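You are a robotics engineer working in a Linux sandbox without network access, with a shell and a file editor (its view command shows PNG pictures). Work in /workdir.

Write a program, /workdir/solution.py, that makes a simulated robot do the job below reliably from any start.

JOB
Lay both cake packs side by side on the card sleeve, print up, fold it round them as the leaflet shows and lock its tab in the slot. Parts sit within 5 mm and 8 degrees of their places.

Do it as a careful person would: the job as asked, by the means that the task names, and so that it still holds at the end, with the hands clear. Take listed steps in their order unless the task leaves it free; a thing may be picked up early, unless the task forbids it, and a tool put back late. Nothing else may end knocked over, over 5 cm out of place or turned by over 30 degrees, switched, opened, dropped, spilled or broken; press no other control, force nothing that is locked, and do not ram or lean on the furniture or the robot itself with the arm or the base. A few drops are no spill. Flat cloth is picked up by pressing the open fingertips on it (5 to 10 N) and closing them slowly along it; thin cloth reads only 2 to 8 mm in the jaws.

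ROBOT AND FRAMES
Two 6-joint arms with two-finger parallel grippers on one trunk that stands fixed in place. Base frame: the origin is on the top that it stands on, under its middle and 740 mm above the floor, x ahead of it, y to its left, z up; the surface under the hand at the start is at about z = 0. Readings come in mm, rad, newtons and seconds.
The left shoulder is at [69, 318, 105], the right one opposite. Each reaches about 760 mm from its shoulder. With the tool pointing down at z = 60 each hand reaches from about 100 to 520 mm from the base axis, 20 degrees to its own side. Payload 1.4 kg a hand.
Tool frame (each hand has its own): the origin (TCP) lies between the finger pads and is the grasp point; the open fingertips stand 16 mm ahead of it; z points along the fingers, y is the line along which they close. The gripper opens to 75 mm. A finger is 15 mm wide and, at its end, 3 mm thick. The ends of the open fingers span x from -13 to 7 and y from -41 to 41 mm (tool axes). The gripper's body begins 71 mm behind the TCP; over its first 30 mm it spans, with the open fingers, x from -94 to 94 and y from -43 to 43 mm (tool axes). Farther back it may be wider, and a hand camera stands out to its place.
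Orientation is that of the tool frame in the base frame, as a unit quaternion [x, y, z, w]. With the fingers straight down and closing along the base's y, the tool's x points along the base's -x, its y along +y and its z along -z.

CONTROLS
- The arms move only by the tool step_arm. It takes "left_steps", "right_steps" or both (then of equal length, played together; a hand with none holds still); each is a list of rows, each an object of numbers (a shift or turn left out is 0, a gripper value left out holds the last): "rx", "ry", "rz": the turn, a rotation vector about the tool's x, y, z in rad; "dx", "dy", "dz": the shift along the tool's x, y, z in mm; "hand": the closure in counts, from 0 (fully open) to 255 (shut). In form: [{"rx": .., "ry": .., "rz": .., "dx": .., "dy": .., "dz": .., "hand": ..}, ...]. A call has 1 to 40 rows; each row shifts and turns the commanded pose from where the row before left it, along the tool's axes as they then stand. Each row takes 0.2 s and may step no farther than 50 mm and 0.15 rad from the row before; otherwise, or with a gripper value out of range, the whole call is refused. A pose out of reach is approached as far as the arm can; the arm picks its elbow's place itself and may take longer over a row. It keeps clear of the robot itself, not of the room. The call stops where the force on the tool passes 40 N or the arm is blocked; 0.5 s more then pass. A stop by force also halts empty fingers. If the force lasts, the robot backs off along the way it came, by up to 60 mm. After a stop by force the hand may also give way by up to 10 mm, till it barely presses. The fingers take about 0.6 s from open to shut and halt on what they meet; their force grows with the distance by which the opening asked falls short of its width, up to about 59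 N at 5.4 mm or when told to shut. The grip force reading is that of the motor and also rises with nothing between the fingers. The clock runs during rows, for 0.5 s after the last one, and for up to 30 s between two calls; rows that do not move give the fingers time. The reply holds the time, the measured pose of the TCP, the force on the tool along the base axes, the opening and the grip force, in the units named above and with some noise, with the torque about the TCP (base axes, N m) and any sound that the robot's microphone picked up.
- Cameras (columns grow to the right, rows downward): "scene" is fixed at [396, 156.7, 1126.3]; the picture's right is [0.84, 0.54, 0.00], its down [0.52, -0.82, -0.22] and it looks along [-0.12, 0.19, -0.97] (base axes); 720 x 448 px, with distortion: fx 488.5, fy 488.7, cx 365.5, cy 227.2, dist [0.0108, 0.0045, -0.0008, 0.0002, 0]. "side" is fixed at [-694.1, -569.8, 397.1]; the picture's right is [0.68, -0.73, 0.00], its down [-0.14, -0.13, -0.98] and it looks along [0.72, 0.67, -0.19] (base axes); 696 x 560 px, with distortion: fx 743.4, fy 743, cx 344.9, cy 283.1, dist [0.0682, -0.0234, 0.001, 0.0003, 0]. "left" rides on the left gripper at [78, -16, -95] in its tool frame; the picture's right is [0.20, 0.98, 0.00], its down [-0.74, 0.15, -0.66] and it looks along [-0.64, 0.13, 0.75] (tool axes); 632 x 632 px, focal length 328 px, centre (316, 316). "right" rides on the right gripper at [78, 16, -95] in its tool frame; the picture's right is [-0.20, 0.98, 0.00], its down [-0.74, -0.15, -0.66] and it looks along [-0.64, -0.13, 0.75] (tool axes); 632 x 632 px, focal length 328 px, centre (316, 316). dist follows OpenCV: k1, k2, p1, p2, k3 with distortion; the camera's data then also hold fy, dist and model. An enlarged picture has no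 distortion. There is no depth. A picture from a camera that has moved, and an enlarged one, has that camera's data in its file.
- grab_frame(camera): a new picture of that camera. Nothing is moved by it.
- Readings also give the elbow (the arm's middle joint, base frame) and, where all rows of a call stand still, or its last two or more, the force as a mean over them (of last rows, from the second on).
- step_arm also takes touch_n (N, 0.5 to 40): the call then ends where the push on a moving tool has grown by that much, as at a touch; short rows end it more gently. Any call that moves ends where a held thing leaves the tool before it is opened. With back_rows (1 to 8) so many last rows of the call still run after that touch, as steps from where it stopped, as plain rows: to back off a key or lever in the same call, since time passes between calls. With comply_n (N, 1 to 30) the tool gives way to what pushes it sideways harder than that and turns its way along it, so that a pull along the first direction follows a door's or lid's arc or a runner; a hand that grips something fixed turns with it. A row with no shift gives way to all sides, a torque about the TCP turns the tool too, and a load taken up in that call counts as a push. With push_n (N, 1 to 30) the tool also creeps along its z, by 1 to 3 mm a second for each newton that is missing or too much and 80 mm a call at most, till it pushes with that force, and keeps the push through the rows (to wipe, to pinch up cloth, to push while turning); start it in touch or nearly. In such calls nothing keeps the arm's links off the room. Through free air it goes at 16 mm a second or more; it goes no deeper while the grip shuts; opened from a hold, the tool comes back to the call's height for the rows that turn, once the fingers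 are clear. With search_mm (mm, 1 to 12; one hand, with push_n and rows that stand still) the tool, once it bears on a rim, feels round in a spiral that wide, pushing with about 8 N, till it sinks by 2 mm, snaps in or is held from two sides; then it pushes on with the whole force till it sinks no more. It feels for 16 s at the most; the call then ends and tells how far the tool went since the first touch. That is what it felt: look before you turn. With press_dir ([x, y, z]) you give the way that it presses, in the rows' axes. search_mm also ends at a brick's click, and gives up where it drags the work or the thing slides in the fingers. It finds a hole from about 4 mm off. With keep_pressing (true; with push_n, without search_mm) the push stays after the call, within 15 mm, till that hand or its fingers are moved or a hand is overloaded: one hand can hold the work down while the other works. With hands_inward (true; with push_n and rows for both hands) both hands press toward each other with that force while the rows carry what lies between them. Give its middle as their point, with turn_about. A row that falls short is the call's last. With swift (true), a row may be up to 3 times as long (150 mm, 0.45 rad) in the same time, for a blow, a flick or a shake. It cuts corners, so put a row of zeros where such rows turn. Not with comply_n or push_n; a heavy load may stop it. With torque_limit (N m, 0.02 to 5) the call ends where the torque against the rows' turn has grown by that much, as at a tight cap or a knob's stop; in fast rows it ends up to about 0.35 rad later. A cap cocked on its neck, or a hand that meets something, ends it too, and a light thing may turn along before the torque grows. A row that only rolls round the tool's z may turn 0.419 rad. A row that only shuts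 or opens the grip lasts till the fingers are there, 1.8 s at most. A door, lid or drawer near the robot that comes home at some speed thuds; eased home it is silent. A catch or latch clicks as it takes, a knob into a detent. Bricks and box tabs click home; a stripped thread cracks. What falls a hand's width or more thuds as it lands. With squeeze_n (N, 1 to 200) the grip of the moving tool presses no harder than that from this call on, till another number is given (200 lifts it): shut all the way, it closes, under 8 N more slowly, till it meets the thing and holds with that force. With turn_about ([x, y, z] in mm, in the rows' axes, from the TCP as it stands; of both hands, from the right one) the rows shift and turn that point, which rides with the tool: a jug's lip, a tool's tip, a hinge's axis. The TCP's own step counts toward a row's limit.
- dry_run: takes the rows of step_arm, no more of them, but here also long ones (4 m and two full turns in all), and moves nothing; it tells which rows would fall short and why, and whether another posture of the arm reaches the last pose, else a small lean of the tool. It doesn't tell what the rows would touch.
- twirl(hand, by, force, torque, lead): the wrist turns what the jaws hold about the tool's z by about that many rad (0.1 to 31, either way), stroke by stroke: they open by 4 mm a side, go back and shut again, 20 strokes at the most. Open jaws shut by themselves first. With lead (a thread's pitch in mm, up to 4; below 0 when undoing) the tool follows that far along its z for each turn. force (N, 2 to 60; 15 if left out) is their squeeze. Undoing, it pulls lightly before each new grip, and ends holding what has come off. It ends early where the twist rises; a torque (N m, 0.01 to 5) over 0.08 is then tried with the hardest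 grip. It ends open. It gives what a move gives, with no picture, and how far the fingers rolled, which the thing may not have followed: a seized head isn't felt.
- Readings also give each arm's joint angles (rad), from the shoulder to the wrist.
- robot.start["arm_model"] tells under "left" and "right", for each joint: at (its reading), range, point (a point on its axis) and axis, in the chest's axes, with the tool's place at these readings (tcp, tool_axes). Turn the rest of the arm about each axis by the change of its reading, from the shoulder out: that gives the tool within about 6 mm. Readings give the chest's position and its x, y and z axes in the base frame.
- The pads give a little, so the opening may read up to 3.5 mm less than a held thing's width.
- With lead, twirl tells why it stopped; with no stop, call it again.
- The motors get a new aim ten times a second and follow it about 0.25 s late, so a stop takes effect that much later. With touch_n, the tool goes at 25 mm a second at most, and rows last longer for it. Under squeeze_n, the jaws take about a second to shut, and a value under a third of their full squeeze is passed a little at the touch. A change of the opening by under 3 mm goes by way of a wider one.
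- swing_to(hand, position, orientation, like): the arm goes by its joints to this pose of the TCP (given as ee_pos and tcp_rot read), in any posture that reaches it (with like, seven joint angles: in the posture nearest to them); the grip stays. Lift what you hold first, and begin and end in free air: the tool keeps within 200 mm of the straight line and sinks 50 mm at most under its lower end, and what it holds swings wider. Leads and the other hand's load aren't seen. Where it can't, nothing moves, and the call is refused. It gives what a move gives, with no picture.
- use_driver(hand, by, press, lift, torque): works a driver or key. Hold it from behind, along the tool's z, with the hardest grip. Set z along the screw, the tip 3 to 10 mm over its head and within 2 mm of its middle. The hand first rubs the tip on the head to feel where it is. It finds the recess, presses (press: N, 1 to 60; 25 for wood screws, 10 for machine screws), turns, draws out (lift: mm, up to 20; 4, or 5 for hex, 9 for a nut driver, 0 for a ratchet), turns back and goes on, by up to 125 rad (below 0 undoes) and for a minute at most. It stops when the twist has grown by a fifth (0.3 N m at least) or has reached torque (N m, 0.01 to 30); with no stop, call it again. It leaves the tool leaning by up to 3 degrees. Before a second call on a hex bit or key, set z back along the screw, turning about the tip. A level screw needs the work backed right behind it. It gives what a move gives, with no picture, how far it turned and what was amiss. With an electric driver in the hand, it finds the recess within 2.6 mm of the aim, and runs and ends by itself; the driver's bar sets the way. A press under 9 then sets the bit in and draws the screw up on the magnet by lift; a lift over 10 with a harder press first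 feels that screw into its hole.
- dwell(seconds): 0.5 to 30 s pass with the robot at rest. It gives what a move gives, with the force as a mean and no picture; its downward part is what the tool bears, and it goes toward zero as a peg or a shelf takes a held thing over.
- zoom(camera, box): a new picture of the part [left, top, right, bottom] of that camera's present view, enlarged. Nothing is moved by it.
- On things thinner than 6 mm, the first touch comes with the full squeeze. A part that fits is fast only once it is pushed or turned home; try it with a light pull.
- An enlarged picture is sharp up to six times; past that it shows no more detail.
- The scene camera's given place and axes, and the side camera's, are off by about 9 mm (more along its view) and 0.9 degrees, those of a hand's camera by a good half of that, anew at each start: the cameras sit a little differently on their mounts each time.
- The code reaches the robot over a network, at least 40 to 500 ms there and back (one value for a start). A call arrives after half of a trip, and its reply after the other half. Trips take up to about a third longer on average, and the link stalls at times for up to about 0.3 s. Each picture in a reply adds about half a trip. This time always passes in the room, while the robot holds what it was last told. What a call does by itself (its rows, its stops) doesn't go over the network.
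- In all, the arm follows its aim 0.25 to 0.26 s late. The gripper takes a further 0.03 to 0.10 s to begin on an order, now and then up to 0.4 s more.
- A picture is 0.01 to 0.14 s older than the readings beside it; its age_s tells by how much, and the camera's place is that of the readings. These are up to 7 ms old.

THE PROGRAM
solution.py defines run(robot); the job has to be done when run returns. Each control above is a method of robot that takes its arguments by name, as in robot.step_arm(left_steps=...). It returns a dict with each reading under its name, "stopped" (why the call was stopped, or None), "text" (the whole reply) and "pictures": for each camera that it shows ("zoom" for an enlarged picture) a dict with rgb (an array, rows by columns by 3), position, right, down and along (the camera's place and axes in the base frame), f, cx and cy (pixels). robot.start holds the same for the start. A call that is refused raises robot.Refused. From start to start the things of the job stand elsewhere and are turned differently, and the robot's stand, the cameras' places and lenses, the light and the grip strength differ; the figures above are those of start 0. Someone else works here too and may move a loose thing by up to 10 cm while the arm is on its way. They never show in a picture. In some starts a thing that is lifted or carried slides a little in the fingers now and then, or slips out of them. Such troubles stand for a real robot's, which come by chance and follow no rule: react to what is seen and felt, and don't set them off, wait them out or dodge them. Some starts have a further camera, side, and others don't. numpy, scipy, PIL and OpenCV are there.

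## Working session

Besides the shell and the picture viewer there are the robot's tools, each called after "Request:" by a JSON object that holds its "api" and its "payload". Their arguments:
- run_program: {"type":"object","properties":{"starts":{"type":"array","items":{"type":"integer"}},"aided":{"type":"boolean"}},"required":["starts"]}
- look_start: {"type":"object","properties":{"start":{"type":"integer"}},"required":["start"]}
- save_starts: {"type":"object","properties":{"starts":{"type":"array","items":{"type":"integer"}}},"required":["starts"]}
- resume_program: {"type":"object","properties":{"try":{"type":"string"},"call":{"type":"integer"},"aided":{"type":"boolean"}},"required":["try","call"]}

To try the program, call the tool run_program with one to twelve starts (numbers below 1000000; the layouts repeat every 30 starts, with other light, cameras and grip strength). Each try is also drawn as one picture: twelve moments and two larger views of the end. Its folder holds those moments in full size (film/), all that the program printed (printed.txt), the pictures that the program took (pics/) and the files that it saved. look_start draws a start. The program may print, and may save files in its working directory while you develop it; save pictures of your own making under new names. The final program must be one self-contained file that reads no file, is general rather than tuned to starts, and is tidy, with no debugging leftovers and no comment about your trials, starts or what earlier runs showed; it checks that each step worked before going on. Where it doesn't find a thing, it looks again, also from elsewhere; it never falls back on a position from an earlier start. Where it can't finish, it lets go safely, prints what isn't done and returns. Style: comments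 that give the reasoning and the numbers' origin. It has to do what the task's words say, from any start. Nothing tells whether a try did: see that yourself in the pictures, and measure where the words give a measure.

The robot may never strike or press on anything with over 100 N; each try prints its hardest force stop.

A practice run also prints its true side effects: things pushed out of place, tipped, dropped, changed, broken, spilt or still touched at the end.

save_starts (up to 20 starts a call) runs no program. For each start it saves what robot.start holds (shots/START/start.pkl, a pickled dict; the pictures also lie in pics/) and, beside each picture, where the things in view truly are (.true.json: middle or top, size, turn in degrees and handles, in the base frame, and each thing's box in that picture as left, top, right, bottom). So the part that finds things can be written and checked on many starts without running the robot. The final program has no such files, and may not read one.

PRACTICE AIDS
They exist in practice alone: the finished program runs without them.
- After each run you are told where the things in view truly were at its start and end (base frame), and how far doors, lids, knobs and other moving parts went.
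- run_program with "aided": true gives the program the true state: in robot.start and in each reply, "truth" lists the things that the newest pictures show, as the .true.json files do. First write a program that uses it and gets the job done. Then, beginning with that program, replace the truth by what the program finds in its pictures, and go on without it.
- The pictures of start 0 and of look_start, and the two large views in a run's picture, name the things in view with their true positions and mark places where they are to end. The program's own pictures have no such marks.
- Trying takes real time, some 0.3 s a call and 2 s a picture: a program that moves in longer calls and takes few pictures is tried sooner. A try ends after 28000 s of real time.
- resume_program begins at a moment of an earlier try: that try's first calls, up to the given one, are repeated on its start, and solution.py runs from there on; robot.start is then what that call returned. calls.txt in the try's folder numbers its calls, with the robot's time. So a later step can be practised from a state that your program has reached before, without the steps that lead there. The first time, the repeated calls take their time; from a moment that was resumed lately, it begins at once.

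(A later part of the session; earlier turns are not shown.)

```bash
cd /workdir; ls runs runs/030*; for r in runs/029* runs/030*; do echo $r; cut -c1-260 $r/printed.txt; done; tail -5 runs/030*/calls.txt | cut -c1-300
```

```text
runs:
002_start1
004_start6
005_start27
006_start29
007_start29
008_start29
009_start29
010_start29
011_start29
012_start29
013_start29
014_start29
015_start29
016_start29
017_start29
018_start29
019_start29
020_start29
021_start29
022_start29
023_start29
024_start29
025_start29
026_start29
027_start29
028_start29
029_start29
030_start29

runs/030_start29:
calls.txt
film
film.png
pics
printed.txt
solution.py
runs/029_start29
 t 255.4 w 0.0 lag [-0.2  0.2 -0.1] sleeve [386.0, 511.0, 1.0] 131.0 t0 tip [ 40.9  -1.8 188.7] F [-0.   0.4  0.5] top=25.8 tab=66.3 sid=39.3 P[29, -5, 22]90/0 P[-22, 1, 22]89/0 []
go t 258.5 w 0.0 lag [-0.9  0.6  1.4] [386.0, 511.0, 1.0] 131.0 t0 B[-55.1   0.3  61.3] A[-55.1   0.3  61.3] F [ 1.1 -0.1  0.9] top=25.8 tab=66.3 sid=39.3 P[29, -5, 22]90/0 P[-22, 1, 22]89/0 []
go t 260.3 w 0.0 lag [ 1.4 -1.3  6.3] [386.0, 511.0, 1.0] 131.0 t0 B[-57.9  -0.2  14.4] A[-57.9  -0.2  14.4] F [ 0.9 -0.6  0.2] top=25.8 tab=66.3 sid=39.3 P[29, -5, 22]90/0 P[-22, 1, 22]89/0 []
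go t 261.4 w 0.0 lag [ 0.1 -1.7  7.5] [386.0, 511.0, 1.0] 131.0 t0 B[-57.4   1.    3.6] A[-57.4   1.    3.6] F [-0.4 -0.2  2.2] top=25.8 tab=66.3 sid=38.8 P[29, -5, 22]90/0 P[-22, 1, 22]89/0 []
push t 262.9 w 5.8 lag [ 0.2 -0.3  8.3] [385.0, 517.0, 1.0] 133.0 t0 B[-61.2   4.9   4.3] A[-55.9   4.8   6.8] F [ 0.6 -0.3  1.9] top=25.6 tab=66.3 sid=37.3 P[35, -5, 22]90/0 P[-15, 0, 22]90/0 []
up t 264.6 w 0.0 lag [-2.6 -1.4  0.4] [384.0, 517.0, 1.0] 133.0 t0 B[-60.8   7.4   8.5] A[-60.8   7.4   8.5] F [1.2 0.4 0.4] top=25.5 tab=66.3 sid=37.2 P[36, -6, 22]90/0 P[-15, 0, 22]90/0 []
up t 266.8 w 0.0 lag [-2.4 -0.7 -0.5] [384.0, 517.0, 1.0] 133.0 t0 B[-69.4   7.2  99.6] A[-69.4   7.2  99.6] F [-0.4 -0.3 -0.9] top=25.5 tab=66.3 sid=37.2 P[36, -6, 22]90/0 P[-15, 0, 22]90/0 []
up t 269.7 w 0.0 lag [-0.5 -3.3  0.2] [384.0, 517.0, 1.0] 133.0 t0 B[ 32.5   3.9 190.2] A[ 32.5   3.9 190.2] F [-0.7  1.  -0.5] top=25.5 tab=66.3 sid=37.2 P[36, -6, 22]90/0 P[-15, 0, 22]90/0 []
go t 271.8 w 0.0 lag [-3.7 -4.8  1.5] [384.0, 517.0, 1.0] 133.0 t0 B[153.    2.9 191.3] A[153.    2.9 191.3] F [ 0.6 -0.8  1.1] top=25.5 tab=66.3 sid=37.2 P[36, -6, 22]90/0 P[-15, 0, 22]90/0 []
go t 273.7 w 0.0 lag [-1.6 -2.5  1.9] [384.0, 517.0, 1.0] 133.0 t0 B[168.2  -0.6 141.8] A[168.2  -0.6 141.8] F [ 1.3 -0.9  0.8] top=25.5 tab=66.3 sid=37.2 P[36, -6, 22]90/0 P[-15, 0, 22]90/0 []
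go t 275.3 w 0.0 lag [-1.4 -0.8  3.2] [384.0, 517.0, 1.0] 133.0 t0 B[134.5  -0.7  92.9] A[134.5  -0.7  92.9] F [ 1.  -1.2  1. ] top=25.5 tab=66.3 sid=37.2 P[36, -6, 22]90/0 P[-15, 0, 22]90/0 []
(40, 26) t 276.8 w 0.0 lag [-0.9 -1.   1.7] [384.0, 517.0, 1.0] 133.0 t0 B[124.1   1.1  91.6] A[124.1   1.1  91.6] F [ 0.7  0.9 -0.3] top=25.7 tab=66.3 sid=40.0 P[36, -6, 22]90/0 P[-15, 0, 22]90/0 []
(54, 40) t 279.3 w 0.0 lag [-0.6 -1.3  0.3] [384.0, 517.0, 1.0] 133.0 t0 B[ 83.7   1.3 104.8] A[ 83.7   1.3 104.8] F [ 0.6 -1.1  0.4] top=31.0 tab=66.3 sid=59.3 P[36, -6, 22]90/0 P[-15, 0, 22]90/0 []
(66, 53) t 281.6 w 0.0 lag [-1.7 -0.1  0.4] [384.0, 517.0, 1.0] 133.0 t0 B[ 48.9   1.3 102.2] A[ 48.9   1.3 102.2] F [ 0.2 -0.1 -0.5] top=37.5 tab=66.3 sid=75.3 P[36, -6, 22]90/0 P[-16, -1, 22]90/0 []
(74, 67) t 283.5 w 0.0 lag [-2.5  1.4  1.4] [384.0, 517.0, 1.0] 133.0 t0 B[24.   0.8 89.6] A[24.   0.8 89.6] F [ 0.6 -0.  -0.7] top=44.4 tab=66.3 sid=88.5 P[34, -6, 22]90/0 P[-16, -1, 22]90/0 []
(80, 80) t 285.4 w 0.0 lag [-2.7  1.4  4.8] [384.0, 517.0, 1.0] 133.0 t0 B[ 8.   0.9 74.6] A[ 8.   0.9 74.6] F [ 1.7  1.4 -0.8] top=62.5 tab=66.3 sid=90.5 P[34, -6, 22]90/0 P[-16, -1, 22]90/0 []
(84, 88) t 286.9 w 0.0 lag [-1.4  1.5  6.5] [384.0, 517.0, 1.0] 133.0 t0 B[ 0.  -0.1 63.2] A[ 0.  -0.1 63.2] F [ 0.9 -0.   0.8] top=75.4 tab=66.3 sid=90.6 P[34, -6, 22]90/0 P[-16, -1, 22]90/0 []
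open t 288.9 w 58.0 lag [-2.6 -0.2  4.3] [385.0, 517.0, 1.0] 133.0 t0 B[-58.7   2.6  61.1] A[-0.7  2.8 59.3] F [0.7 1.1 0.7] top=78.7 tab=66.3 sid=91.0 P[35, -5, 22]90/0 P[-16, 1, 22]90/0 []
(-60, 44) t 290.8 w 58.0 lag [-0.8 -0.5  4.1] [385.0, 517.0, 1.0] 133.0 t0 B[-59.3   1.6  48.3] A[-2.3  1.8 58.9] F [ 2.4  2.3 -0.8] top=79.6 tab=67.5 sid=91.0 P[35, -5, 22]90/0 P[-16, 1, 22]90/0 []
(-55, 38) t 292.8 w 54.7 lag [ 0.7 -0.6  2.5] [385.0, 517.0, 1.0] 133.0 t0 B[-55.5   0.5  40.7] A[-3.3  0.7 57.1] F [ 1.1 -0.2  0.8] top=83.3 tab=77.5 sid=88.6 P[35, -5, 22]90/0 P[-16, 1, 22]90/0 []
(-50, 35) t 294.1 w 50.8 lag [ 1.1 -1.7  4.2] [384.0, 517.0, 1.0] 133.0 t0 B[-52.1   0.1  39.5] A[-5.1  0.4 58.8] F [1.2 0.3 0.2] top=87.2 tab=82.8 sid=83.9 P[34, -6, 22]90/0 P[-16, 0, 22]90/0 []
(-46, 33) t 295.9 w 48.6 lag [ 0.8 -1.4  2.9] [384.0, 517.0, 1.0] 133.0 t0 B[-48.    0.3  36.1] A[-4.5  0.6 57.6] F [ 0.5 -0.1  0. ] top=89.8 tab=88.8 sid=81.8 P[34, -6, 22]90/0 P[-16, 0, 22]90/0 []
(-43, 32) t 297.4 w 46.4 lag [ 0.8 -1.2  4.1] [383.0, 519.0, 1.0] 133.0 t0 B[-47.1   0.6  36.2] A[-6.5  0.9 58.8] F [ 0.6  0.7 -0.1] top=90.9 tab=88.1 sid=80.2 P[35, -5, 22]90/0 P[-16, 1, 22]90/0 []
3 t 299.1 w 46.4 lag [ 1.2 -1.3  5.4] [383.0, 519.0, 1.0] 133.0 t0 B[-47.3   0.4  34.5] A[-6.8  0.8 57.2] F [ 0.9 -0.3  0.6] top=91.6 tab=87.9 sid=80.6 P[35, -5, 22]90/0 P[-16, 1, 22]90/0 []
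6 t 300.2 w 46.4 lag [ 1.3 -1.4  6.1] [383.0, 519.0, 1.0] 133.0 t0 B[-47.4   0.5  32.3] A[-6.9  0.8 55. ] F [-1.  -0.4  0.4] top=92.9 tab=86.8 sid=81.0 P[35, -5, 22]90/0 P[-16, 1, 22]90/0 []
9 t 301.4 w 46.4 lag [ 1.7 -1.6  6.2] [383.0, 519.0, 1.0] 133.0 t0 B[-47.8   0.2  29.3] A[-7.3  0.6 52. ] F [-0.  -1.3  1.5] top=94.9 tab=84.1 sid=81.4 P[35, -5, 22]90/0 P[-15, 0, 22]90/0 []
12 t 302.4 w 46.4 lag [ 2.1 -2.2  7.1] [383.0, 519.0, 1.0] 133.0 t0 B[-48.6   0.3  27.3] A[-8.   0.6 49.9] F [-2.8 -2.2  1.8] top=96.2 tab=81.8 sid=81.9 P[35, -5, 22]90/0 P[-15, 0, 22]90/0 []
15 t 303.5 w 46.4 lag [ 1.8 -1.5  7.9] [383.0, 519.0, 1.0] 133.0 t0 B[-47.9  -0.1  25. ] A[-7.3  0.4 47.6] F [-1.   0.4  1.2] top=97.1 tab=80.1 sid=82.3 P[35, -5, 22]90/0 P[-15, 0, 22]90/0 []
18 t 304.6 w 46.4 lag [ 1.7 -1.1 10.3] [383.0, 520.0, 1.0] 133.0 t0 B[-48.1   0.3  24.5] A[-7.7  0.8 47.1] F [-0.1  1.8  3.1] top=97.2 tab=80.0 sid=82.3 P[35, -5, 22]90/0 P[-16, 1, 22]90/0 []
21 t 305.7 w 46.8 lag [ 1.5 -0.7 13. ] [383.0, 520.0, 1.0] 133.0 t0 B[-47.7  -0.1  24. ] A[-7.   0.5 47.1] F [-1.   0.1  3.7] top=97.1 tab=80.1 sid=82.3 P[35, -5, 22]90/0 P[-15, 0, 22]90/0 []
rel t 307.8 w 64.4 lag [-1.  -1.8  2.7] [383.0, 520.0, 1.0] 133.0 t0 B[-66.9   3.1  32.4] A[-6.6  3.2 55. ] F [-0.2  0.3 -0.2] top=91.6 tab=71.3 sid=83.2 P[35, -5, 22]90/0 P[-15, 0, 22]90/0 []
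off t 311.3 w 64.4 lag [-0.7 -1.5  1.5] [383.0, 520.0, 1.0] 133.0 t0 B[-92.2   2.8  99.4] A[-31.7   2.9 121.3] F [ 1.6  1.7 -0.9] top=58.7 tab=71.3 sid=52.0 P[35, -5, 22]90/0 P[-15, 0, 22]90/0 []
runs/030_start29
 t 304.6 w 46.4 lag [0.  0.1 0. ] sleeve [383.0, 519.0, 1.0] 133.0 t0 tip [-27.7   0.2  36.2] F [-0.8 -0.8  1.3] top=97.1 tab=80.1 sid=82.3 P[35, -5, 22]90/0 P[-15, 0, 22]90/0 []
 t 304.6 w 46.4 lag [0.  0.1 0. ] [383.0, 519.0, 1.0] 133.0 t0 B[-48.   -0.1  24.9] A[-7.5  0.4 47.5] F [-0.8 -0.8  1.3] top=97.1 tab=80.1 sid=82.3 P[35, -5, 22]90/0 P[-15, 0, 22]90/0 []
press t 305.9 w 46.8 lag [-0.8  1.   7.5] [383.0, 520.0, 1.0] 133.0 t0 B[-47.4   0.1  23.3] A[-6.7  0.4 46.4] F [-0.2  2.   5. ] top=97.2 tab=80.0 sid=82.2 P[35, -5, 22]90/0 P[-15, 0, 22]90/0 []
2 t 307.5 w 45.0 lag [-0.5  1.5  7.4] [383.0, 521.0, 1.0] 133.0 t0 B[-46.7  -0.2  22.8] A[-8.2  0.2 46.2] F [-0.3  0.4  3.7] top=96.4 tab=83.9 sid=83.4 P[35, -5, 22]90/0 P[-15, 0, 22]90/0 ['heard: click']
4 t 309.1 w 42.1 lag [-0.2  3.2  7.1] [381.0, 525.0, 1.0] 133.0 t0 B[-47.8  -0.6  22.6] A[-12.8  -0.1  45.9] F [0.4 1.8 3.3] top=96.4 tab=83.9 sid=83.4 P[34, -6, 22]90/0 P[-16, 0, 22]90/0 []
6 t 310.7 w 40.3 lag [-0.8  4.3  7.3] [377.0, 531.0, 1.0] 132.0 t0 B[-52.4  -0.8  22.7] A[-19.7   0.4  46.2] F [ 0.6 -0.3  3. ] top=96.5 tab=83.9 sid=83.4 P[34, -5, 22]90/0 P[-16, -1, 22]90/0 []
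8 t 312.3 w 38.9 lag [-1.8  5.7  6.7] [377.0, 531.0, 1.0] 132.0 t0 B[-49.5  -0.9  22. ] A[-18.7   0.3  45.8] F [ 0.5 -0.9  2.5] top=96.5 tab=83.9 sid=83.4 P[34, -5, 22]90/0 P[-16, -1, 22]90/0 []
10 t 313.9 w 36.7 lag [-2.1  5.9  6.9] [375.0, 535.0, 1.0] 132.0 t0 B[-51.9   0.4  22.3] A[-23.8   1.5  45.9] F [1.  0.5 3. ] top=96.5 tab=83.9 sid=83.4 P[34, -5, 22]90/0 P[-16, -1, 22]90/0 []
more t 315.5 w 36.7 lag [-2.1  5.8 10.6] [375.0, 535.0, 1.0] 132.0 t0 B[-51.7   0.2  21. ] A[-23.9   1.3  44.9] F [0.7 1.1 4.7] top=96.5 tab=83.9 sid=83.4 P[34, -5, 22]90/0 P[-16, -1, 22]90/0 []
rel t 317.7 w 64.4 lag [-3.3  3.2 -5. ] [375.0, 535.0, 1.0] 132.0 t0 B[-76.1   4.4  15.6] A[-20.5   4.7  48. ] F [-0.2 -0.4  0.1] top=96.5 tab=83.9 sid=83.3 P[34, -5, 22]90/0 P[-16, 0, 22]90/0 []
off t 321.0 w 64.4 lag [-1.4  1.6 -7.8] [375.0, 535.0, 1.0] 132.0 t0 B[-103.5    3.6   89.7] A[-43.4   4.1 112.9] F [-0.9 -1.   0.4] top=96.5 tab=83.9 sid=83.3 P[34, -5, 22]90/0 P[-16, 0, 22]90/0 []
188 315.8 s grab_frame
189 317.7 s step_arm
190 321.0 s step_arm
191 321.4 s grab_frame
192 321.9 s zoom
```

View /workdir/start0/pics/000_scene.png

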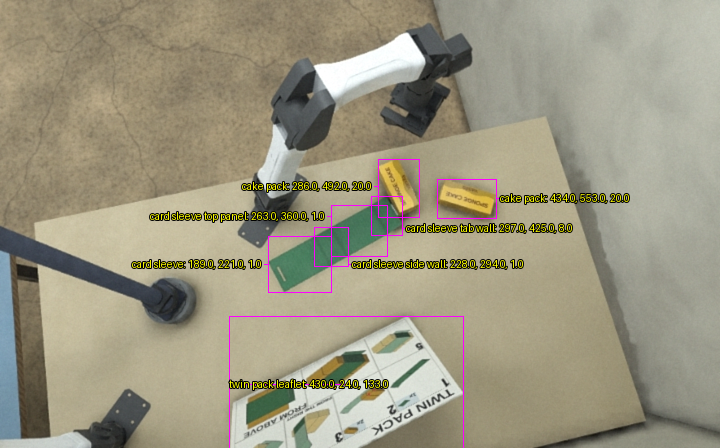

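```bash
cd /workdir; for r in runs/00[789]* runs/01[0-9]* runs/02[0-2]*; do echo "=== $r $(grep -c . $r/calls.txt)"; awk '/^def run/{p=1} p' $r/solution.py | cut -c1-200 | head -40; done 2>/dev/null | head -220
```

```text
=== runs/007_start29 27
def run(robot):
    a=Arm(robot,'left'); log=[]
    def snap(tag,r):
        r0=a.r; pic=list(r['pictures'].values())[0]
        log.append(dict(tag=tag,pic=pic,p=a.p,R=a.R,q=a.q,w=a.w,truth=r.get('truth')))
    a.go(a.cp+[0,0,40])
    az=np.radians(20); B=np.array([60,300,0.]); u=np.array([np.cos(az),np.sin(az),0])
    Rh=Rz(az)@R0T
    swing(a,B+u*430+[0,0,280],Rh)
    for roll,hand in ((0,0),(np.pi/2,0),(-np.pi/2,0),(0,255),(np.pi/2,255),(-2.0,255)):
        R=Rh@Rz(roll)
        a.go(B+u*430+[0,0,340]+R@[44,0,0],R,hand=hand); a.send([{}]*3); a.show()
        snap('grip',zoom_on(robot,'scene',box_around(a.p-a.R@[20,0,35],42),0))
    swing(a,[330,380,150],down(0.3))
    for h in (0,128,255):
        a.send([{'hand':h}]+[{}]*4); a.show()
        snap('tip',robot.zoom(camera='left',box=[170,170,450,450]))
    pickle.dump(log,open('log.pkl','wb'))
=== runs/008_start29 33
def run(robot):
    a=TArm(robot,'left')
    a.go(a.cp+[0,0,30])
    S=np.array([228,286,0.]);yaw=np.radians(-135)
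    R=down(yaw+np.pi/2)
    a.joint(S+[0,0,120],R);a.line(S+[0,0,30]);a.tell('above')
    for z in (22,20,19,18,17,16,15,14,13,12):
        a.line(S+[0,0,z]);a.send([{}]*2);a.tell(f'z{z}')
    robot.zoom(camera='left',box=[150,150,480,480])
    for k in range(1,5):
        a.line(S+[15*k,15*k,12],step=10);a.tell('drag')
    for k in range(1,4):
        a.line(S+[60+10*k,60+10*k,12],Rz(0.1*k)@R,step=10,rstep=0.05);a.tell('turn')
    a.line(S+[90,90,60]);a.tell('up')
    robot.grab_frame(camera='scene')
=== runs/009_start29 72
def run(robot):
    a=TArm(robot,'left');a.send([{}]);a.tell()
    S,Rs=a.S;ys=np.arctan2(Rs[1,0],Rs[0,0])
    packs=thing(a.r,'cake pack')
    for pk,x in zip(packs,(33,-25)):
        c=np.array(pk['centre']);Rg=best_R(c,np.radians(pk['yaw']))
        c=c-Rg@[0,0,0];a.line(a.true()[0]*[1,1,0]+[0,0,80])
        a.joint(c+[0,0,55],Rg);a.line(c+[0,0,18],step=10);a.send([{}]);a.tell('at pack')
        a.send([{'hand':255},{},{}],squeeze_n=15);a.tell('grip')
        a.line(c+[0,0,66]);a.tell('lift')
        t=S+Rs@[x,0,40];Rp=best_R(t,ys+np.pi/2)
        a.line(t+[0,0,46],Rp);a.line(t+[0,0,6]);a.tell('low');robot.grab_frame(camera='left')
        a.line(t+[0,0,-1],step=3);a.tell('down')
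        a.send([{'hand':72},{},{}]);a.tell('open')
        a.line(t+[0,0,40],step=10);a.tell('up')
        a.send([{'hand':0}])
    a.line(S+Rs@[-64,0,80],hand=255);a.line(S+Rs@[-64,0,30]);a.tell('push')
    for x in (-58,-55,-53,-51,-49,-48):
        a.line(S+Rs@[x,0,30]);a.tell(x)
    a.line(S+Rs@[-60,0,30]);a.line(S+Rs@[-60,0,120]);a.tell('done')
    robot.grab_frame(camera='left');robot.grab_frame(camera='scene')
=== runs/010_start29 34
def run(robot):
    a=TArm(robot,'left');a.send([{}]);a.tell()
    S,Rs=a.S;ys=np.arctan2(Rs[1,0],Rs[0,0])
    packs=thing(a.r,'cake pack')
    B=np.array([60,300,0.])
    def inner(p,z):
        d=(p-B)*[1,1,0];r=np.linalg.norm(d);return B+d*min(1,360/r)+[0,0,z]
    def out(p,R,deg):
        d=(p-B)*[1,1,0];d/=np.linalg.norm(d);return rv(np.cross(d,[0,0,1])*np.radians(deg))@R
    for pk,x in zip(packs,(32.5,-26)):
        c=np.array(pk['centre']);Rg=best_R(c,np.radians(pk['yaw']))
        a.line(inner(a.true()[0],100))
        a.joint(c+[0,0,80],out(c,Rg,18));a.line(c+[0,0,52],out(c,Rg,6));a.line(c+[0,0,36],Rg,step=10);a.tell('above');a.line(c+[0,0,19],step=10);a.tell('at pack')
        a.send([{'hand':255},{},{}],squeeze_n=15);a.tell('grip')
        a.line(c+[0,0,32]);a.line(c+[0,0,80],out(c,Rg,18));a.tell('lift')
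        t=S+Rs@[x,0,41];Rp=best_R(t,ys+np.pi/2)
        a.joint(t+[0,0,60],Rp);a.line(t+[0,0,10],step=10);a.tell('low');robot.grab_frame(camera='left')
        a.line(t+[0,0,-3],step=3);a.tell('down')
        a.send([{'hand':72},{},{}]);a.tell('open')
        a.line(t+[0,0,40],step=10);a.tell('up')
        a.send([{'hand':0}],squeeze_n=200)
    Rp=down(ys+np.pi)
    a.line(S+Rs@[-70,0,90]);a.joint(S+Rs@[-70,0,90],Rp);a.line(S+Rs@[-70,0,28]);a.tell('push')
    for x in (-60,-56,-54,-52,-50):
        a.line(S+Rs@[x,0,28]);a.tell(x)
    a.line(S+Rs@[-65,0,28]);a.line(S+Rs@[-65,0,110]);a.tell('done')
    robot.grab_frame(camera='left');robot.grab_frame(camera='scene')
=== runs/011_start29 76
def run(robot):
    a=TArm(robot,'left');a.send([{}]);a.tell()
    S,Rs=a.S;ys=np.arctan2(Rs[1,0],Rs[0,0])
    packs=thing(a.r,'cake pack')
    B=np.array([60,300,0.])
    def inner(p,z):
        d=(p-B)*[1,1,0];r=np.linalg.norm(d);return B+d*min(1,360/r)+[0,0,z]
    def out(p,R,deg):
        d=(p-B)*[1,1,0];d/=np.linalg.norm(d);return rv(np.cross(d,[0,0,1])*np.radians(deg))@R
    for pk,x in zip(packs,(32.5,-26)):
        c=np.array(pk['centre']);Rg=best_R(c,np.radians(pk['yaw']))
        a.line(inner(a.true()[0],100))
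        a.joint(c+[0,0,80],out(c,Rg,18));a.line(c+[0,0,52],out(c,Rg,6));a.line(c+[0,0,36],Rg,step=10);a.tell('above');a.line(c+[0,0,19],step=10);a.tell('at pack')
        a.send([{'hand':255},{},{}],squeeze_n=15);a.tell('grip')
        a.line(c+[0,0,32]);a.line(c+[0,0,80],out(c,Rg,18));a.tell('lift')
        t=S+Rs@[x,0,41];Rp=best_R(t,ys+np.pi/2)
        a.joint(t+[0,0,60],Rp);a.line(t+[0,0,10],step=10);a.tell('low');robot.grab_frame(camera='left')
        a.line(t+[0,0,-3],step=3);a.tell('down')
        a.send([{'hand':72},{},{}]);a.tell('open')
        a.line(t+[0,0,40],step=10);a.tell('up')
        a.send([{'hand':0}],squeeze_n=200)
    Rp=down(ys+np.pi)
    a.line(S+Rs@[-70,0,90]);a.joint(S+Rs@[-70,0,90],Rp);a.line(S+Rs@[-70,0,28]);a.tell('push')
    for x in (-60,-56,-54,-52,-50):
        a.line(S+Rs@[x,0,28]);a.tell(x)
    a.line(S+Rs@[-65,0,28]);a.line(S+Rs@[-65,0,110]);a.tell('done')
    robot.grab_frame(camera='left');robot.grab_frame(camera='scene')
=== runs/012_start29 69
def run(robot):
    a=TArm(robot,'left');a.send([{}]);a.tell()
    S,Rs=a.S;ys=np.arctan2(Rs[1,0],Rs[0,0])
    packs=thing(a.r,'cake pack')
    B=np.array([60,300,0.])
    def inner(p,z):
        d=(p-B)*[1,1,0];r=np.linalg.norm(d);return B+d*min(1,360/r)+[0,0,z]
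    def out(p,R,deg):
        d=(p-B)*[1,1,0];d/=np.linalg.norm(d);return rv(np.cross(d,[0,0,1])*np.radians(deg))@R
    for k,(pk,x) in enumerate(zip(packs,(32.5,-18.5))):
        c=np.array(pk['centre']);Rg=best_R(c,np.radians(pk['yaw']))
        a.line(inner(a.true()[0],100))
        a.joint(c+[0,0,80],out(c,Rg,18))
        pk=min(thing(a.r,'cake pack'),key=lambda t:np.linalg.norm(np.array(t['centre'])-c));c=np.array(pk['centre']);Rg=best_R(c,np.radians(pk['yaw']))
        a.line(c+[0,0,52],out(c,Rg,6));a.line(c+[0,0,36],Rg,step=10);a.tell('above');a.line(c+[0,0,19],step=10);a.tell('at pack')
        a.send([{'hand':255},{},{}],squeeze_n=15);a.tell('grip')
        h=a.true()[0][2]
        a.line(c+[0,0,32]);a.line(c+[0,0,80],out(c,Rg,18));a.tell('lift')
        t=S+Rs@[x,0,2+h];Rp=best_R(t,ys+np.pi/2)
        if k:
            Q=rv(Rs@[0,-np.radians(15),0]);e=S+Rs@[x-25,0,2];t=e+Q@(t-e);Rp=Q@Rp
        a.joint(t+[0,0,60],Rp);a.line(t+[0,0,10]-k*Rs@[4,0,0],step=10);a.tell('low');robot.grab_frame(camera='left')
        a.line(t+[0,0,-4],step=3);a.tell('down')
        a.send([{'hand':72},{},{}]);a.tell('open')
        a.line(t+[0,0,10],step=3);a.tell('up')
        a.line(t+[0,0,40],step=10);a.tell('up')
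        a.send([{'hand':0}],squeeze_n=200)
    a.line(S+Rs@[0,0,110]);a.tell('done')
    robot.grab_frame(camera='left');robot.grab_frame(camera='scene')
=== runs/013_start29 71
def run(robot):
    a=TArm(robot,'left');a.send([{}]);a.tell()
    S,Rs=a.S;ys=np.arctan2(Rs[1,0],Rs[0,0])
    packs=thing(a.r,'cake pack')
    B=np.array([60,300,0.])
    def inner(p,z):
        d=(p-B)*[1,1,0];r=np.linalg.norm(d);return B+d*min(1,360/r)+[0,0,z]
    def out(p,R,deg):
        d=(p-B)*[1,1,0];d/=np.linalg.norm(d);return rv(np.cross(d,[0,0,1])*np.radians(deg))@R
    for k,(pk,x) in enumerate(zip(packs,(32.5,-18.5))):
        c=np.array(pk['centre']);Rg=best_R(c,np.radians(pk['yaw']))
        a.line(inner(a.true()[0],100))
        a.joint(c+[0,0,80],out(c,Rg,18))
        a.tell('high')
        while True:
            a.line(c+[0,0,52],out(c,Rg,6));a.tell('mid');a.line(c+[0,0,42],Rg,step=10);a.tell('above')
            pk=min(thing(a.r,'cake pack'),key=lambda t:np.linalg.norm(np.array(t['centre'])-c));moved=np.linalg.norm(c-pk['centre'])>3
            c=np.array(pk['centre']);Rg=best_R(c,np.radians(pk['yaw']))
            if not moved: break
        a.line(c+[0,0,19],step=10);a.tell('at pack')
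        a.send([{'hand':255},{},{}],squeeze_n=15);a.tell('grip')
        h=a.true()[0][2]
        a.line(c+[0,0,32]);a.line(c+[0,0,80],out(c,Rg,18));a.tell('lift')
        t=S+Rs@[x,0,2+h];Rp=best_R(t,ys+np.pi/2)
        if k:
            Q=rv(Rs@[0,-np.radians(15),0]);e=S+Rs@[x-25,0,2];t=e+Q@(t-e);Rp=Q@Rp
        a.joint(t+[0,0,60],Rp);a.line(t+[0,0,10]-k*Rs@[4,0,0],step=10);a.tell('low');robot.grab_frame(camera='left')
        a.line(t+[0,0,-4],step=3);a.tell('down')
        a.send([{'hand':72},{},{}]);a.tell('open')
        a.line(t+[0,0,10],step=3);a.tell('up')
        a.line(t+[0,0,40],step=10);a.tell('up')
        a.send([{'hand':0}],squeeze_n=200)
    a.line(S+Rs@[0,0,110]);a.tell('done')
    robot.grab_frame(camera='left');robot.grab_frame(camera='scene')
=== runs/014_start29 99
def run(robot):
    a=TArm(robot,'left');a.send([{'hand':255},{},{},{}],squeeze_n=200);a.tell();a.S0=a.S
    for yaw in (90,-90):
        print(yaw,[round(margin(*to_read(*lean_pose(a,*w,yaw=yaw)),1),2) for w in [(280,3,40),(110,90,30),(-30,47,0)]])
    yaw=90
    a.line(*lean_pose(a,100,100,0,yaw=np.degrees(np.arctan2(*(a.S[1].T@-a.true()[1][:,0])[1::-1]))))
    a.joint(*lean_pose(a,280,60,40,yaw=yaw));a.tell('over')
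    a.line(*lean_pose(a,280,3,40,yaw=yaw),step=10);a.tell('down');robot.grab_frame(camera='left')
    for w in [(255,3,40),(240,4,40),(225,8,40),(200,25,40),(180,45,40),(160,62,40),(135,80,35),(110,92,30),(85,100,25),(60,102,20),(35,100,15),(10,92,10),(-10,78,5),(-25,60,0),(-30,45,0)]:
        a.line(*lean_pose(a,*w,yaw=yaw),step=8);a.tell(w)
    robot.grab_frame(camera='left');robot.grab_frame(camera='side')
    for w in [(-25,60,0),(-10,78,5),(10,92,10),(60,102,20),(120,110,30)]:
        a.line(*lean_pose(a,*w,yaw=yaw),step=8);a.tell(w)
    robot.grab_frame(camera='side')
=== runs/015_start29 98
def run(robot):
    a=TArm(robot,'left');a.send([{'hand':175},{},{},{}],squeeze_n=200);a.tell();a.S0=a.S
    yaw=90;w=a.w
    a.line(*lean_pose(a,100,100,0,yaw=np.degrees(np.arctan2(*(a.S[1].T@-a.true()[1][:,0])[1::-1]))))
    a.joint(*lean_pose(a,275,60,50,fy=w/2));a.tell('over')
    a.line(*lean_pose(a,270,4,50,fy=w/2),step=10);a.tell('down')
    a.line(*lean_pose(a,234,4,50,fy=w/2),step=10);a.tell('in');robot.grab_frame(camera='left')
    a.send([{'hand':255},{},{}],squeeze_n=25);a.tell('pinch');robot.grab_frame(camera='left')
    for t in [(5,5,30),(15,12,30),(25,12,30),(35,12,30),(45,12,30),(55,12,30),(65,12,30),(75,12,30),(85,12,30),(90,20,30),(90,30,30),(90,40,30)]:
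        P=lean_pose(a,*chain(*t));print(round(margin(*to_read(*P),1),2),end=' ')
        a.line(*P,step=8);a.tell(t)
        if t[0]==55: robot.grab_frame(camera='side')
    robot.grab_frame(camera='left');robot.grab_frame(camera='side')
    a.send([{'hand':0},{},{}],squeeze_n=200);a.tell('open')
    a.go(a.cp-a.cR[:,2]*50);a.tell('back');a.send([{}]*10);a.tell('wait')
    robot.grab_frame(camera='side')
=== runs/016_start29 9
def run(robot):
    a=TArm(robot,'left');log=[]
    def shot():
        q=np.delete(a.q,2);p,R,P=fk(q,1)
        for cam in ('scene','side'):
            z=zoom_on(robot,cam,np.vstack([box_around(p,40),box_around(P[2],70),box_around(P[3],70),box_around(P[1],50)]),5)
            log.append((q,z['pictures']['zoom']))
    for q in ([-0.8,0.1,1.5,1.0,1.57,0],[-2.0,0.3,1.5,0.3,1.57,0],[0.0,0.,1.3,0.8,2.4,0.8]):
        q=np.array(q);q0=ik(a.cp,a.cR,1);n=int(np.abs(q-q0).max()/0.1)+1
```

```bash
cd /workdir; for r in runs/008* runs/017* runs/018* runs/019* runs/020* runs/021* runs/022*; do echo "=== $r $(grep -c . $r/calls.txt)"; awk '/^def run/{p=1} p' $r/solution.py | cut -c1-220 | head -30; done 2>/dev/null | sed -n 15,140p; cut -c1-200 runs/008*/printed.txt
```

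```text
    a.line(S+[90,90,60]);a.tell('up')
    robot.grab_frame(camera='scene')
=== runs/017_start29 90
def run(robot):
    a=TArm(robot,'left');a.send([{'hand':0},{},{},{}],squeeze_n=200);a.tell();a.S0=a.S
    S,Rs=a.S;y0=np.arctan2(Rs[1,0],Rs[0,0])
    def at(S,y,z,off): return S+Rz(y)@[4,0,z+16],down(y+off)
    o=np.pi/2
    a.joint(*at(S,y0,60,o));a.line(*at(S,y0,44,o),step=8);a.tell('above')
    a.line(*at(S,y0,34,o),step=4);a.tell('press')
    for h in (10,20,30):
        a.send([{'hand':h},{}]);a.tell(h)
    T=np.array([417,430,0.]);y1=np.radians(120-360)
    for k in range(1,7):
        if k==3:
            u=2/6;a.line(*at(S+(T-S)*u,y0+(y1-y0)*u,70,o));a.send([{'hand':0}]);a.tell('up');o=-o
            a.joint(*at(S+(T-S)*u,y0+(y1-y0)*u,70,o));a.line(*at(S+(T-S)*u,y0+(y1-y0)*u,34,o),step=6);a.tell('press')
        a.play([at(S+(T-S)*u,y0+(y1-y0)*u,34,o) for u in np.linspace(k-1,k,6)[1:]/6]);a.tell(k)
    a.line(*at(T,y1,70,o));a.tell('up')
    robot.grab_frame(camera='scene')
=== runs/018_start29 95
def run(robot):
    a=TArm(robot,'left');a.send([{'hand':0},{},{},{}],squeeze_n=200);a.tell();a.S0=a.S
    S,Rs=a.S;y0=np.arctan2(Rs[1,0],Rs[0,0])
    def at(S,y,x,z,off): return S+Rz(y)@[x,0,z+16],down(y+off)
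    o=np.pi/2
    a.joint(*at(S,y0,4,60,o));a.line(*at(S,y0,4,44,o),step=8);a.line(*at(S,y0,4,35,o),step=4);a.tell('press')
    a.send([{'hand':22},{}]);a.tell('gap');a.line(*at(S,y0,4,70,o));a.send([{'hand':25}]);a.tell('up')
    o=np.pi;x=150
    a.joint(*at(S,y0,x,70,o));a.line(*at(S,y0,x,10,o),step=10);a.line(*at(S,y0,x,-8,o),step=4);a.tell('press')
    for k in range(1,4):
        a.line(*at(S,y0,x-45*k,-8,o),step=10);a.tell(k)
    a.line(*at(S,y0,x-135,30,o));a.tell('up')
    S,Rs=a.S;y0=np.arctan2(Rs[1,0],Rs[0,0]);x=180;y1=np.radians(128-360)
    a.line(*at(S,y0,x,30,o));a.line(*at(S,y0,x,-8,o),step=5);a.tell('press')
    for k in range(1,7):
        a.play([at(S,y0+(y1-y0)*u,x,-8,o) for u in np.linspace(k-1,k,7)[1:]/6]);a.tell(k)
    a.line(*at(S,y1,x,70,o));a.tell('up')
    robot.grab_frame(camera='scene')
=== runs/019_start29 96
def run(robot):
    a=TArm(robot,'left');a.send([{}]);B=np.array([60,300,0.])
    az=0.3;u=np.array([np.cos(az),np.sin(az),0])
    for z in (12,60,120):
      for roll in (0,30,60,90,115,-30,-60,-90):
        R=down(az+np.radians(roll));p0=B+u*330+[0,0,z]
        rows=a.rows(a.cp,a.cR,p0,R,n=1)+a.rows(p0,R,p0-u*280,R,n=28)
        t=robot.dry_run(left_steps=rows)['text']
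        print(z,roll,t[:330].replace('\n',' | '))
=== runs/020_start29 101
def run(robot):
    a=TArm(robot,'left');a.send([{}]);a.tell();a.S0=a.S
    def at(S,y,x,z,off): return S+Rz(y)@[x,0,z+16],down(y+off)
    o=np.pi;x=135
    for n in range(2):
        S,Rs=a.S;y0=np.arctan2(Rs[1,0],Rs[0,0])%(2*np.pi);y1=np.radians(180 if n==0 else 122)
        if n: o=-np.pi*0.75
        a.joint(*at(S,y0,x,50,o));a.line(*at(S,y0,x,10,o),step=10);a.line(*at(S,y0,x,-4,o),step=4);a.tell('press')
        for k in range(1,4):
            a.play([at(S,y0+(y1-y0)*u,x,-4,o) for u in np.linspace(k-1,k,7)[1:]/3]);a.tell(k)
        a.line(*at(S,y1,x,50,o));a.tell('up')
    robot.grab_frame(camera='scene')
=== runs/021_start29 110
def run(robot):
    a=TArm(robot,'left');a.send([{'hand':255},{},{}]);a.tell()
    S,Rs=a.S;y0=np.arctan2(Rs[1,0],Rs[0,0])%(2*np.pi);y1=np.radians(128);C=S+Rs@[-22,0,0]
    def at(y,dy,z): return C+Rz(y)@[257,dy,z+16],down(y+np.pi*1.25)
    a.joint(*at(y0,60,50));a.line(*at(y0,60,3),step=8);a.tell('down')
    for k in range(1,4):
        a.play([at(y0+(y1-y0)*u,45,3) for u in np.linspace(k-1,k,7)[1:]/3]);a.tell(k)
    a.line(*at(y1,60,3));a.line(*at(y1,60,70));a.tell('up')
    robot.grab_frame(camera='scene')
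=== runs/022_start29 133
def run(robot):
    a=TArm(robot,'left');a.send([{'hand':175},{},{}]);a.tell();a.S0=a.S;w=a.w
    a.joint(*ppose(a,275,50,42,fy=w/2));a.tell('over')
    a.line(*ppose(a,270,4,42,fy=w/2),step=10);a.tell('down')
    a.line(*ppose(a,234,4,42,fy=w/2),step=10);a.tell('in');robot.grab_frame(camera='left')
    a.line(*ppose(a,*ch(1,1,40,24)),hand=255,step=3,squeeze_n=200);a.send([{},{}]);a.tell('pinch');robot.grab_frame(camera='left')
    for t in range(10,56,5):
        a.line(*ppose(a,*ch(t,t,t+25,24)),step=8);a.tell(t)
        if t in(30,50): look(robot,a);robot.grab_frame(camera='left')
above t 6.8 w 74.9 lag [ 0.4 -2.6  0.2] sleeve [228.0, 286.0, 1.0] -135.0 t0 tip [ 1.5  2.1 14.2] F [-0.7 -0.1  1.2] top=-0.0 tab=20.0 sid=-0.0 P[-289, -60, 20]74/0 P[-272, 137, 20]90/0 []
z22 t 9.1 w 74.9 lag [-0.6 -1.1 -0.7] sleeve [228.0, 286.0, 1.0] -135.0 t0 tip [1.2 0.4 5.3] F [0.2 0.1 0.4] top=-0.0 tab=20.0 sid=-0.0 P[-289, -60, 20]74/0 P[-272, 137, 20]90/0 []
z20 t 11.4 w 74.9 lag [-0.8 -0.9  0.8] sleeve [228.0, 286.0, 1.0] -135.0 t0 tip [1.3 0.2 4.8] F [ 0.4  0.3 -0.5] top=-0.0 tab=20.0 sid=-0.0 P[-289, -60, 20]74/0 P[-272, 137, 20]90/0 []
z19 t 13.7 w 74.9 lag [-0.2 -1.5  0.3] sleeve [228.0, 286.0, 1.0] -135.0 t0 tip [1.2 1.  3.4] F [0.3 0.3 0.6] top=-0.0 tab=20.0 sid=-0.0 P[-289, -60, 20]74/0 P[-272, 137, 20]90/0 []
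z18 t 16.3 w 74.9 lag [-0.2 -1.5  1.3] sleeve [228.0, 286.0, 1.0] -135.0 t0 tip [1.2 1.  3.4] F [-0.2  0.5  0.2] top=-0.0 tab=20.0 sid=-0.0 P[-289, -60, 20]74/0 P[-272, 137, 20]90/0 []
z17 t 18.6 w 74.9 lag [ 0.  -1.3  1.3] sleeve [228.0, 286.0, 1.0] -135.0 t0 tip [1.  1.  2.4] F [ 1.4 -0.3  1.6] top=-0.0 tab=20.0 sid=0.0 P[-289, -60, 20]74/0 P[-272, 137, 20]90/0 []
z16 t 21.0 w 74.9 lag [-0.1 -1.6  2.4] sleeve [228.0, 286.0, 1.0] -135.0 t0 tip [1.2 1.1 2.5] F [0.8 0.9 3.2] top=-0.0 tab=20.0 sid=0.0 P[-289, -60, 20]74/0 P[-272, 137, 20]90/0 []
z15 t 23.3 w 74.9 lag [-0.1 -1.5  3.3] sleeve [228.0, 286.0, 1.0] -135.0 t0 tip [1.2 1.1 2.4] F [0.7 0.1 4.7] top=-0.0 tab=20.0 sid=0.0 P[-289, -60, 20]74/0 P[-272, 137, 20]90/0 []
z14 t 25.7 w 74.9 lag [-0.  -1.2  4.1] sleeve [228.0, 286.0, 1.0] -135.0 t0 tip [0.9 1.  2.3] F [ 0.1 -0.1  5.2] top=-0.0 tab=20.0 sid=0.0 P[-289, -60, 20]74/0 P[-272, 137, 20]90/0 []
z13 t 28.1 w 74.9 lag [-0. -1.  5.] sleeve [228.0, 286.0, 1.0] -135.0 t0 tip [0.8 0.8 2.2] F [ 0.6 -0.   5.6] top=-0.0 tab=20.0 sid=0.0 P[-289, -60, 20]74/0 P[-272, 137, 20]90/0 []
z12 t 30.4 w 74.9 lag [-0.1 -1.   5.9] sleeve [228.0, 287.0, 1.0] -135.0 t0 tip [1.5 1.4 2. ] F [1.  0.6 6.3] top=-0.0 tab=20.0 sid=0.0 P[-288, -59, 20]74/0 P[-271, 138, 20]90/0 []
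drag t 32.4 w 74.9 lag [-3.8 -3.2  5.5] sleeve [239.0, 299.0, 1.0] -134.0 t0 tip [0.8 0.9 2. ] F [ 0.4 -0.1  4.6] top=0.0 tab=20.0 sid=-0.0 P[-273, -54, 20]73/0 P[-252, 143, 20]89/0 []
drag t 33.9 w 74.9 lag [-5.2 -2.6  5.2] sleeve [251.0, 314.0, 1.0] -134.0 t0 tip [-0.7  1.7  1.7] F [ 3.4 -0.9  5.6] top=0.0 tab=20.0 sid=0.0 P[-254, -52, 20]73/0 P[-233, 145, 20]89/0 []
drag t 35.4 w 74.9 lag [-5.7 -1.7  4.8] sleeve [265.0, 329.0, 1.0] -134.0 t0 tip [-1.7  1.5  1.1] F [0.4 0.7 5. ] top=-0.0 tab=20.0 sid=0.0 P[-234, -52, 20]73/0 P[-212, 145, 20]89/0 []
drag t 36.9 w 74.9 lag [-6.1 -1.9  5.1] sleeve [279.0, 342.0, 1.0] -133.0 t0 tip [-3.4  0.7  1.5] F [ 2.2 -0.9  3.4] top=-0.0 tab=20.0 sid=0.0 P[-215, -49, 20]72/0 P[-191, 147, 20]88/0 []
turn t 38.3 w 74.9 lag [-3.4 -2.6  4.7] sleeve [290.0, 351.0, 1.0] -129.0 t0 tip [-4.8  1.9  0.8] F [ 0.  -1.1  2.8] top=0.0 tab=20.0 sid=-0.0 P[-204, -37, 20]68/0 P[-166, 158, 20]84/0 []
turn t 39.8 w 74.9 lag [-2.8 -4.   4.3] sleeve [299.0, 359.0, 1.0] -125.0 t0 tip [-6.2  3.1  0.5] F [ 2.3 -1.3  3.5] top=-0.0 tab=20.0 sid=0.0 P[-195, -25, 20]64/0 P[-143, 166, 20]80/0 []
turn t 41.3 w 74.9 lag [-5.1 -3.4  3.7] sleeve [305.0, 366.0, 1.0] -122.0 t0 tip [-9.7  3.2  0. ] F [ 1.8 -0.5  4.3] top=0.1 tab=20.0 sid=0.1 P[-187, -16, 20]61/0 P[-125, 172, 20]77/0 []
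up t 42.8 w 74.9 lag [ 0.2 -1.8 -2.4] sleeve [305.0, 367.0, 1.0] -122.0 t0 tip [-13.    7.3  41.7] F [ 0.  -0.2 -0.4] top=0.0 tab=20.0 sid=0.0 P[-186, -16, 20]61/0 P[-124, 172, 20]77/0 []
```

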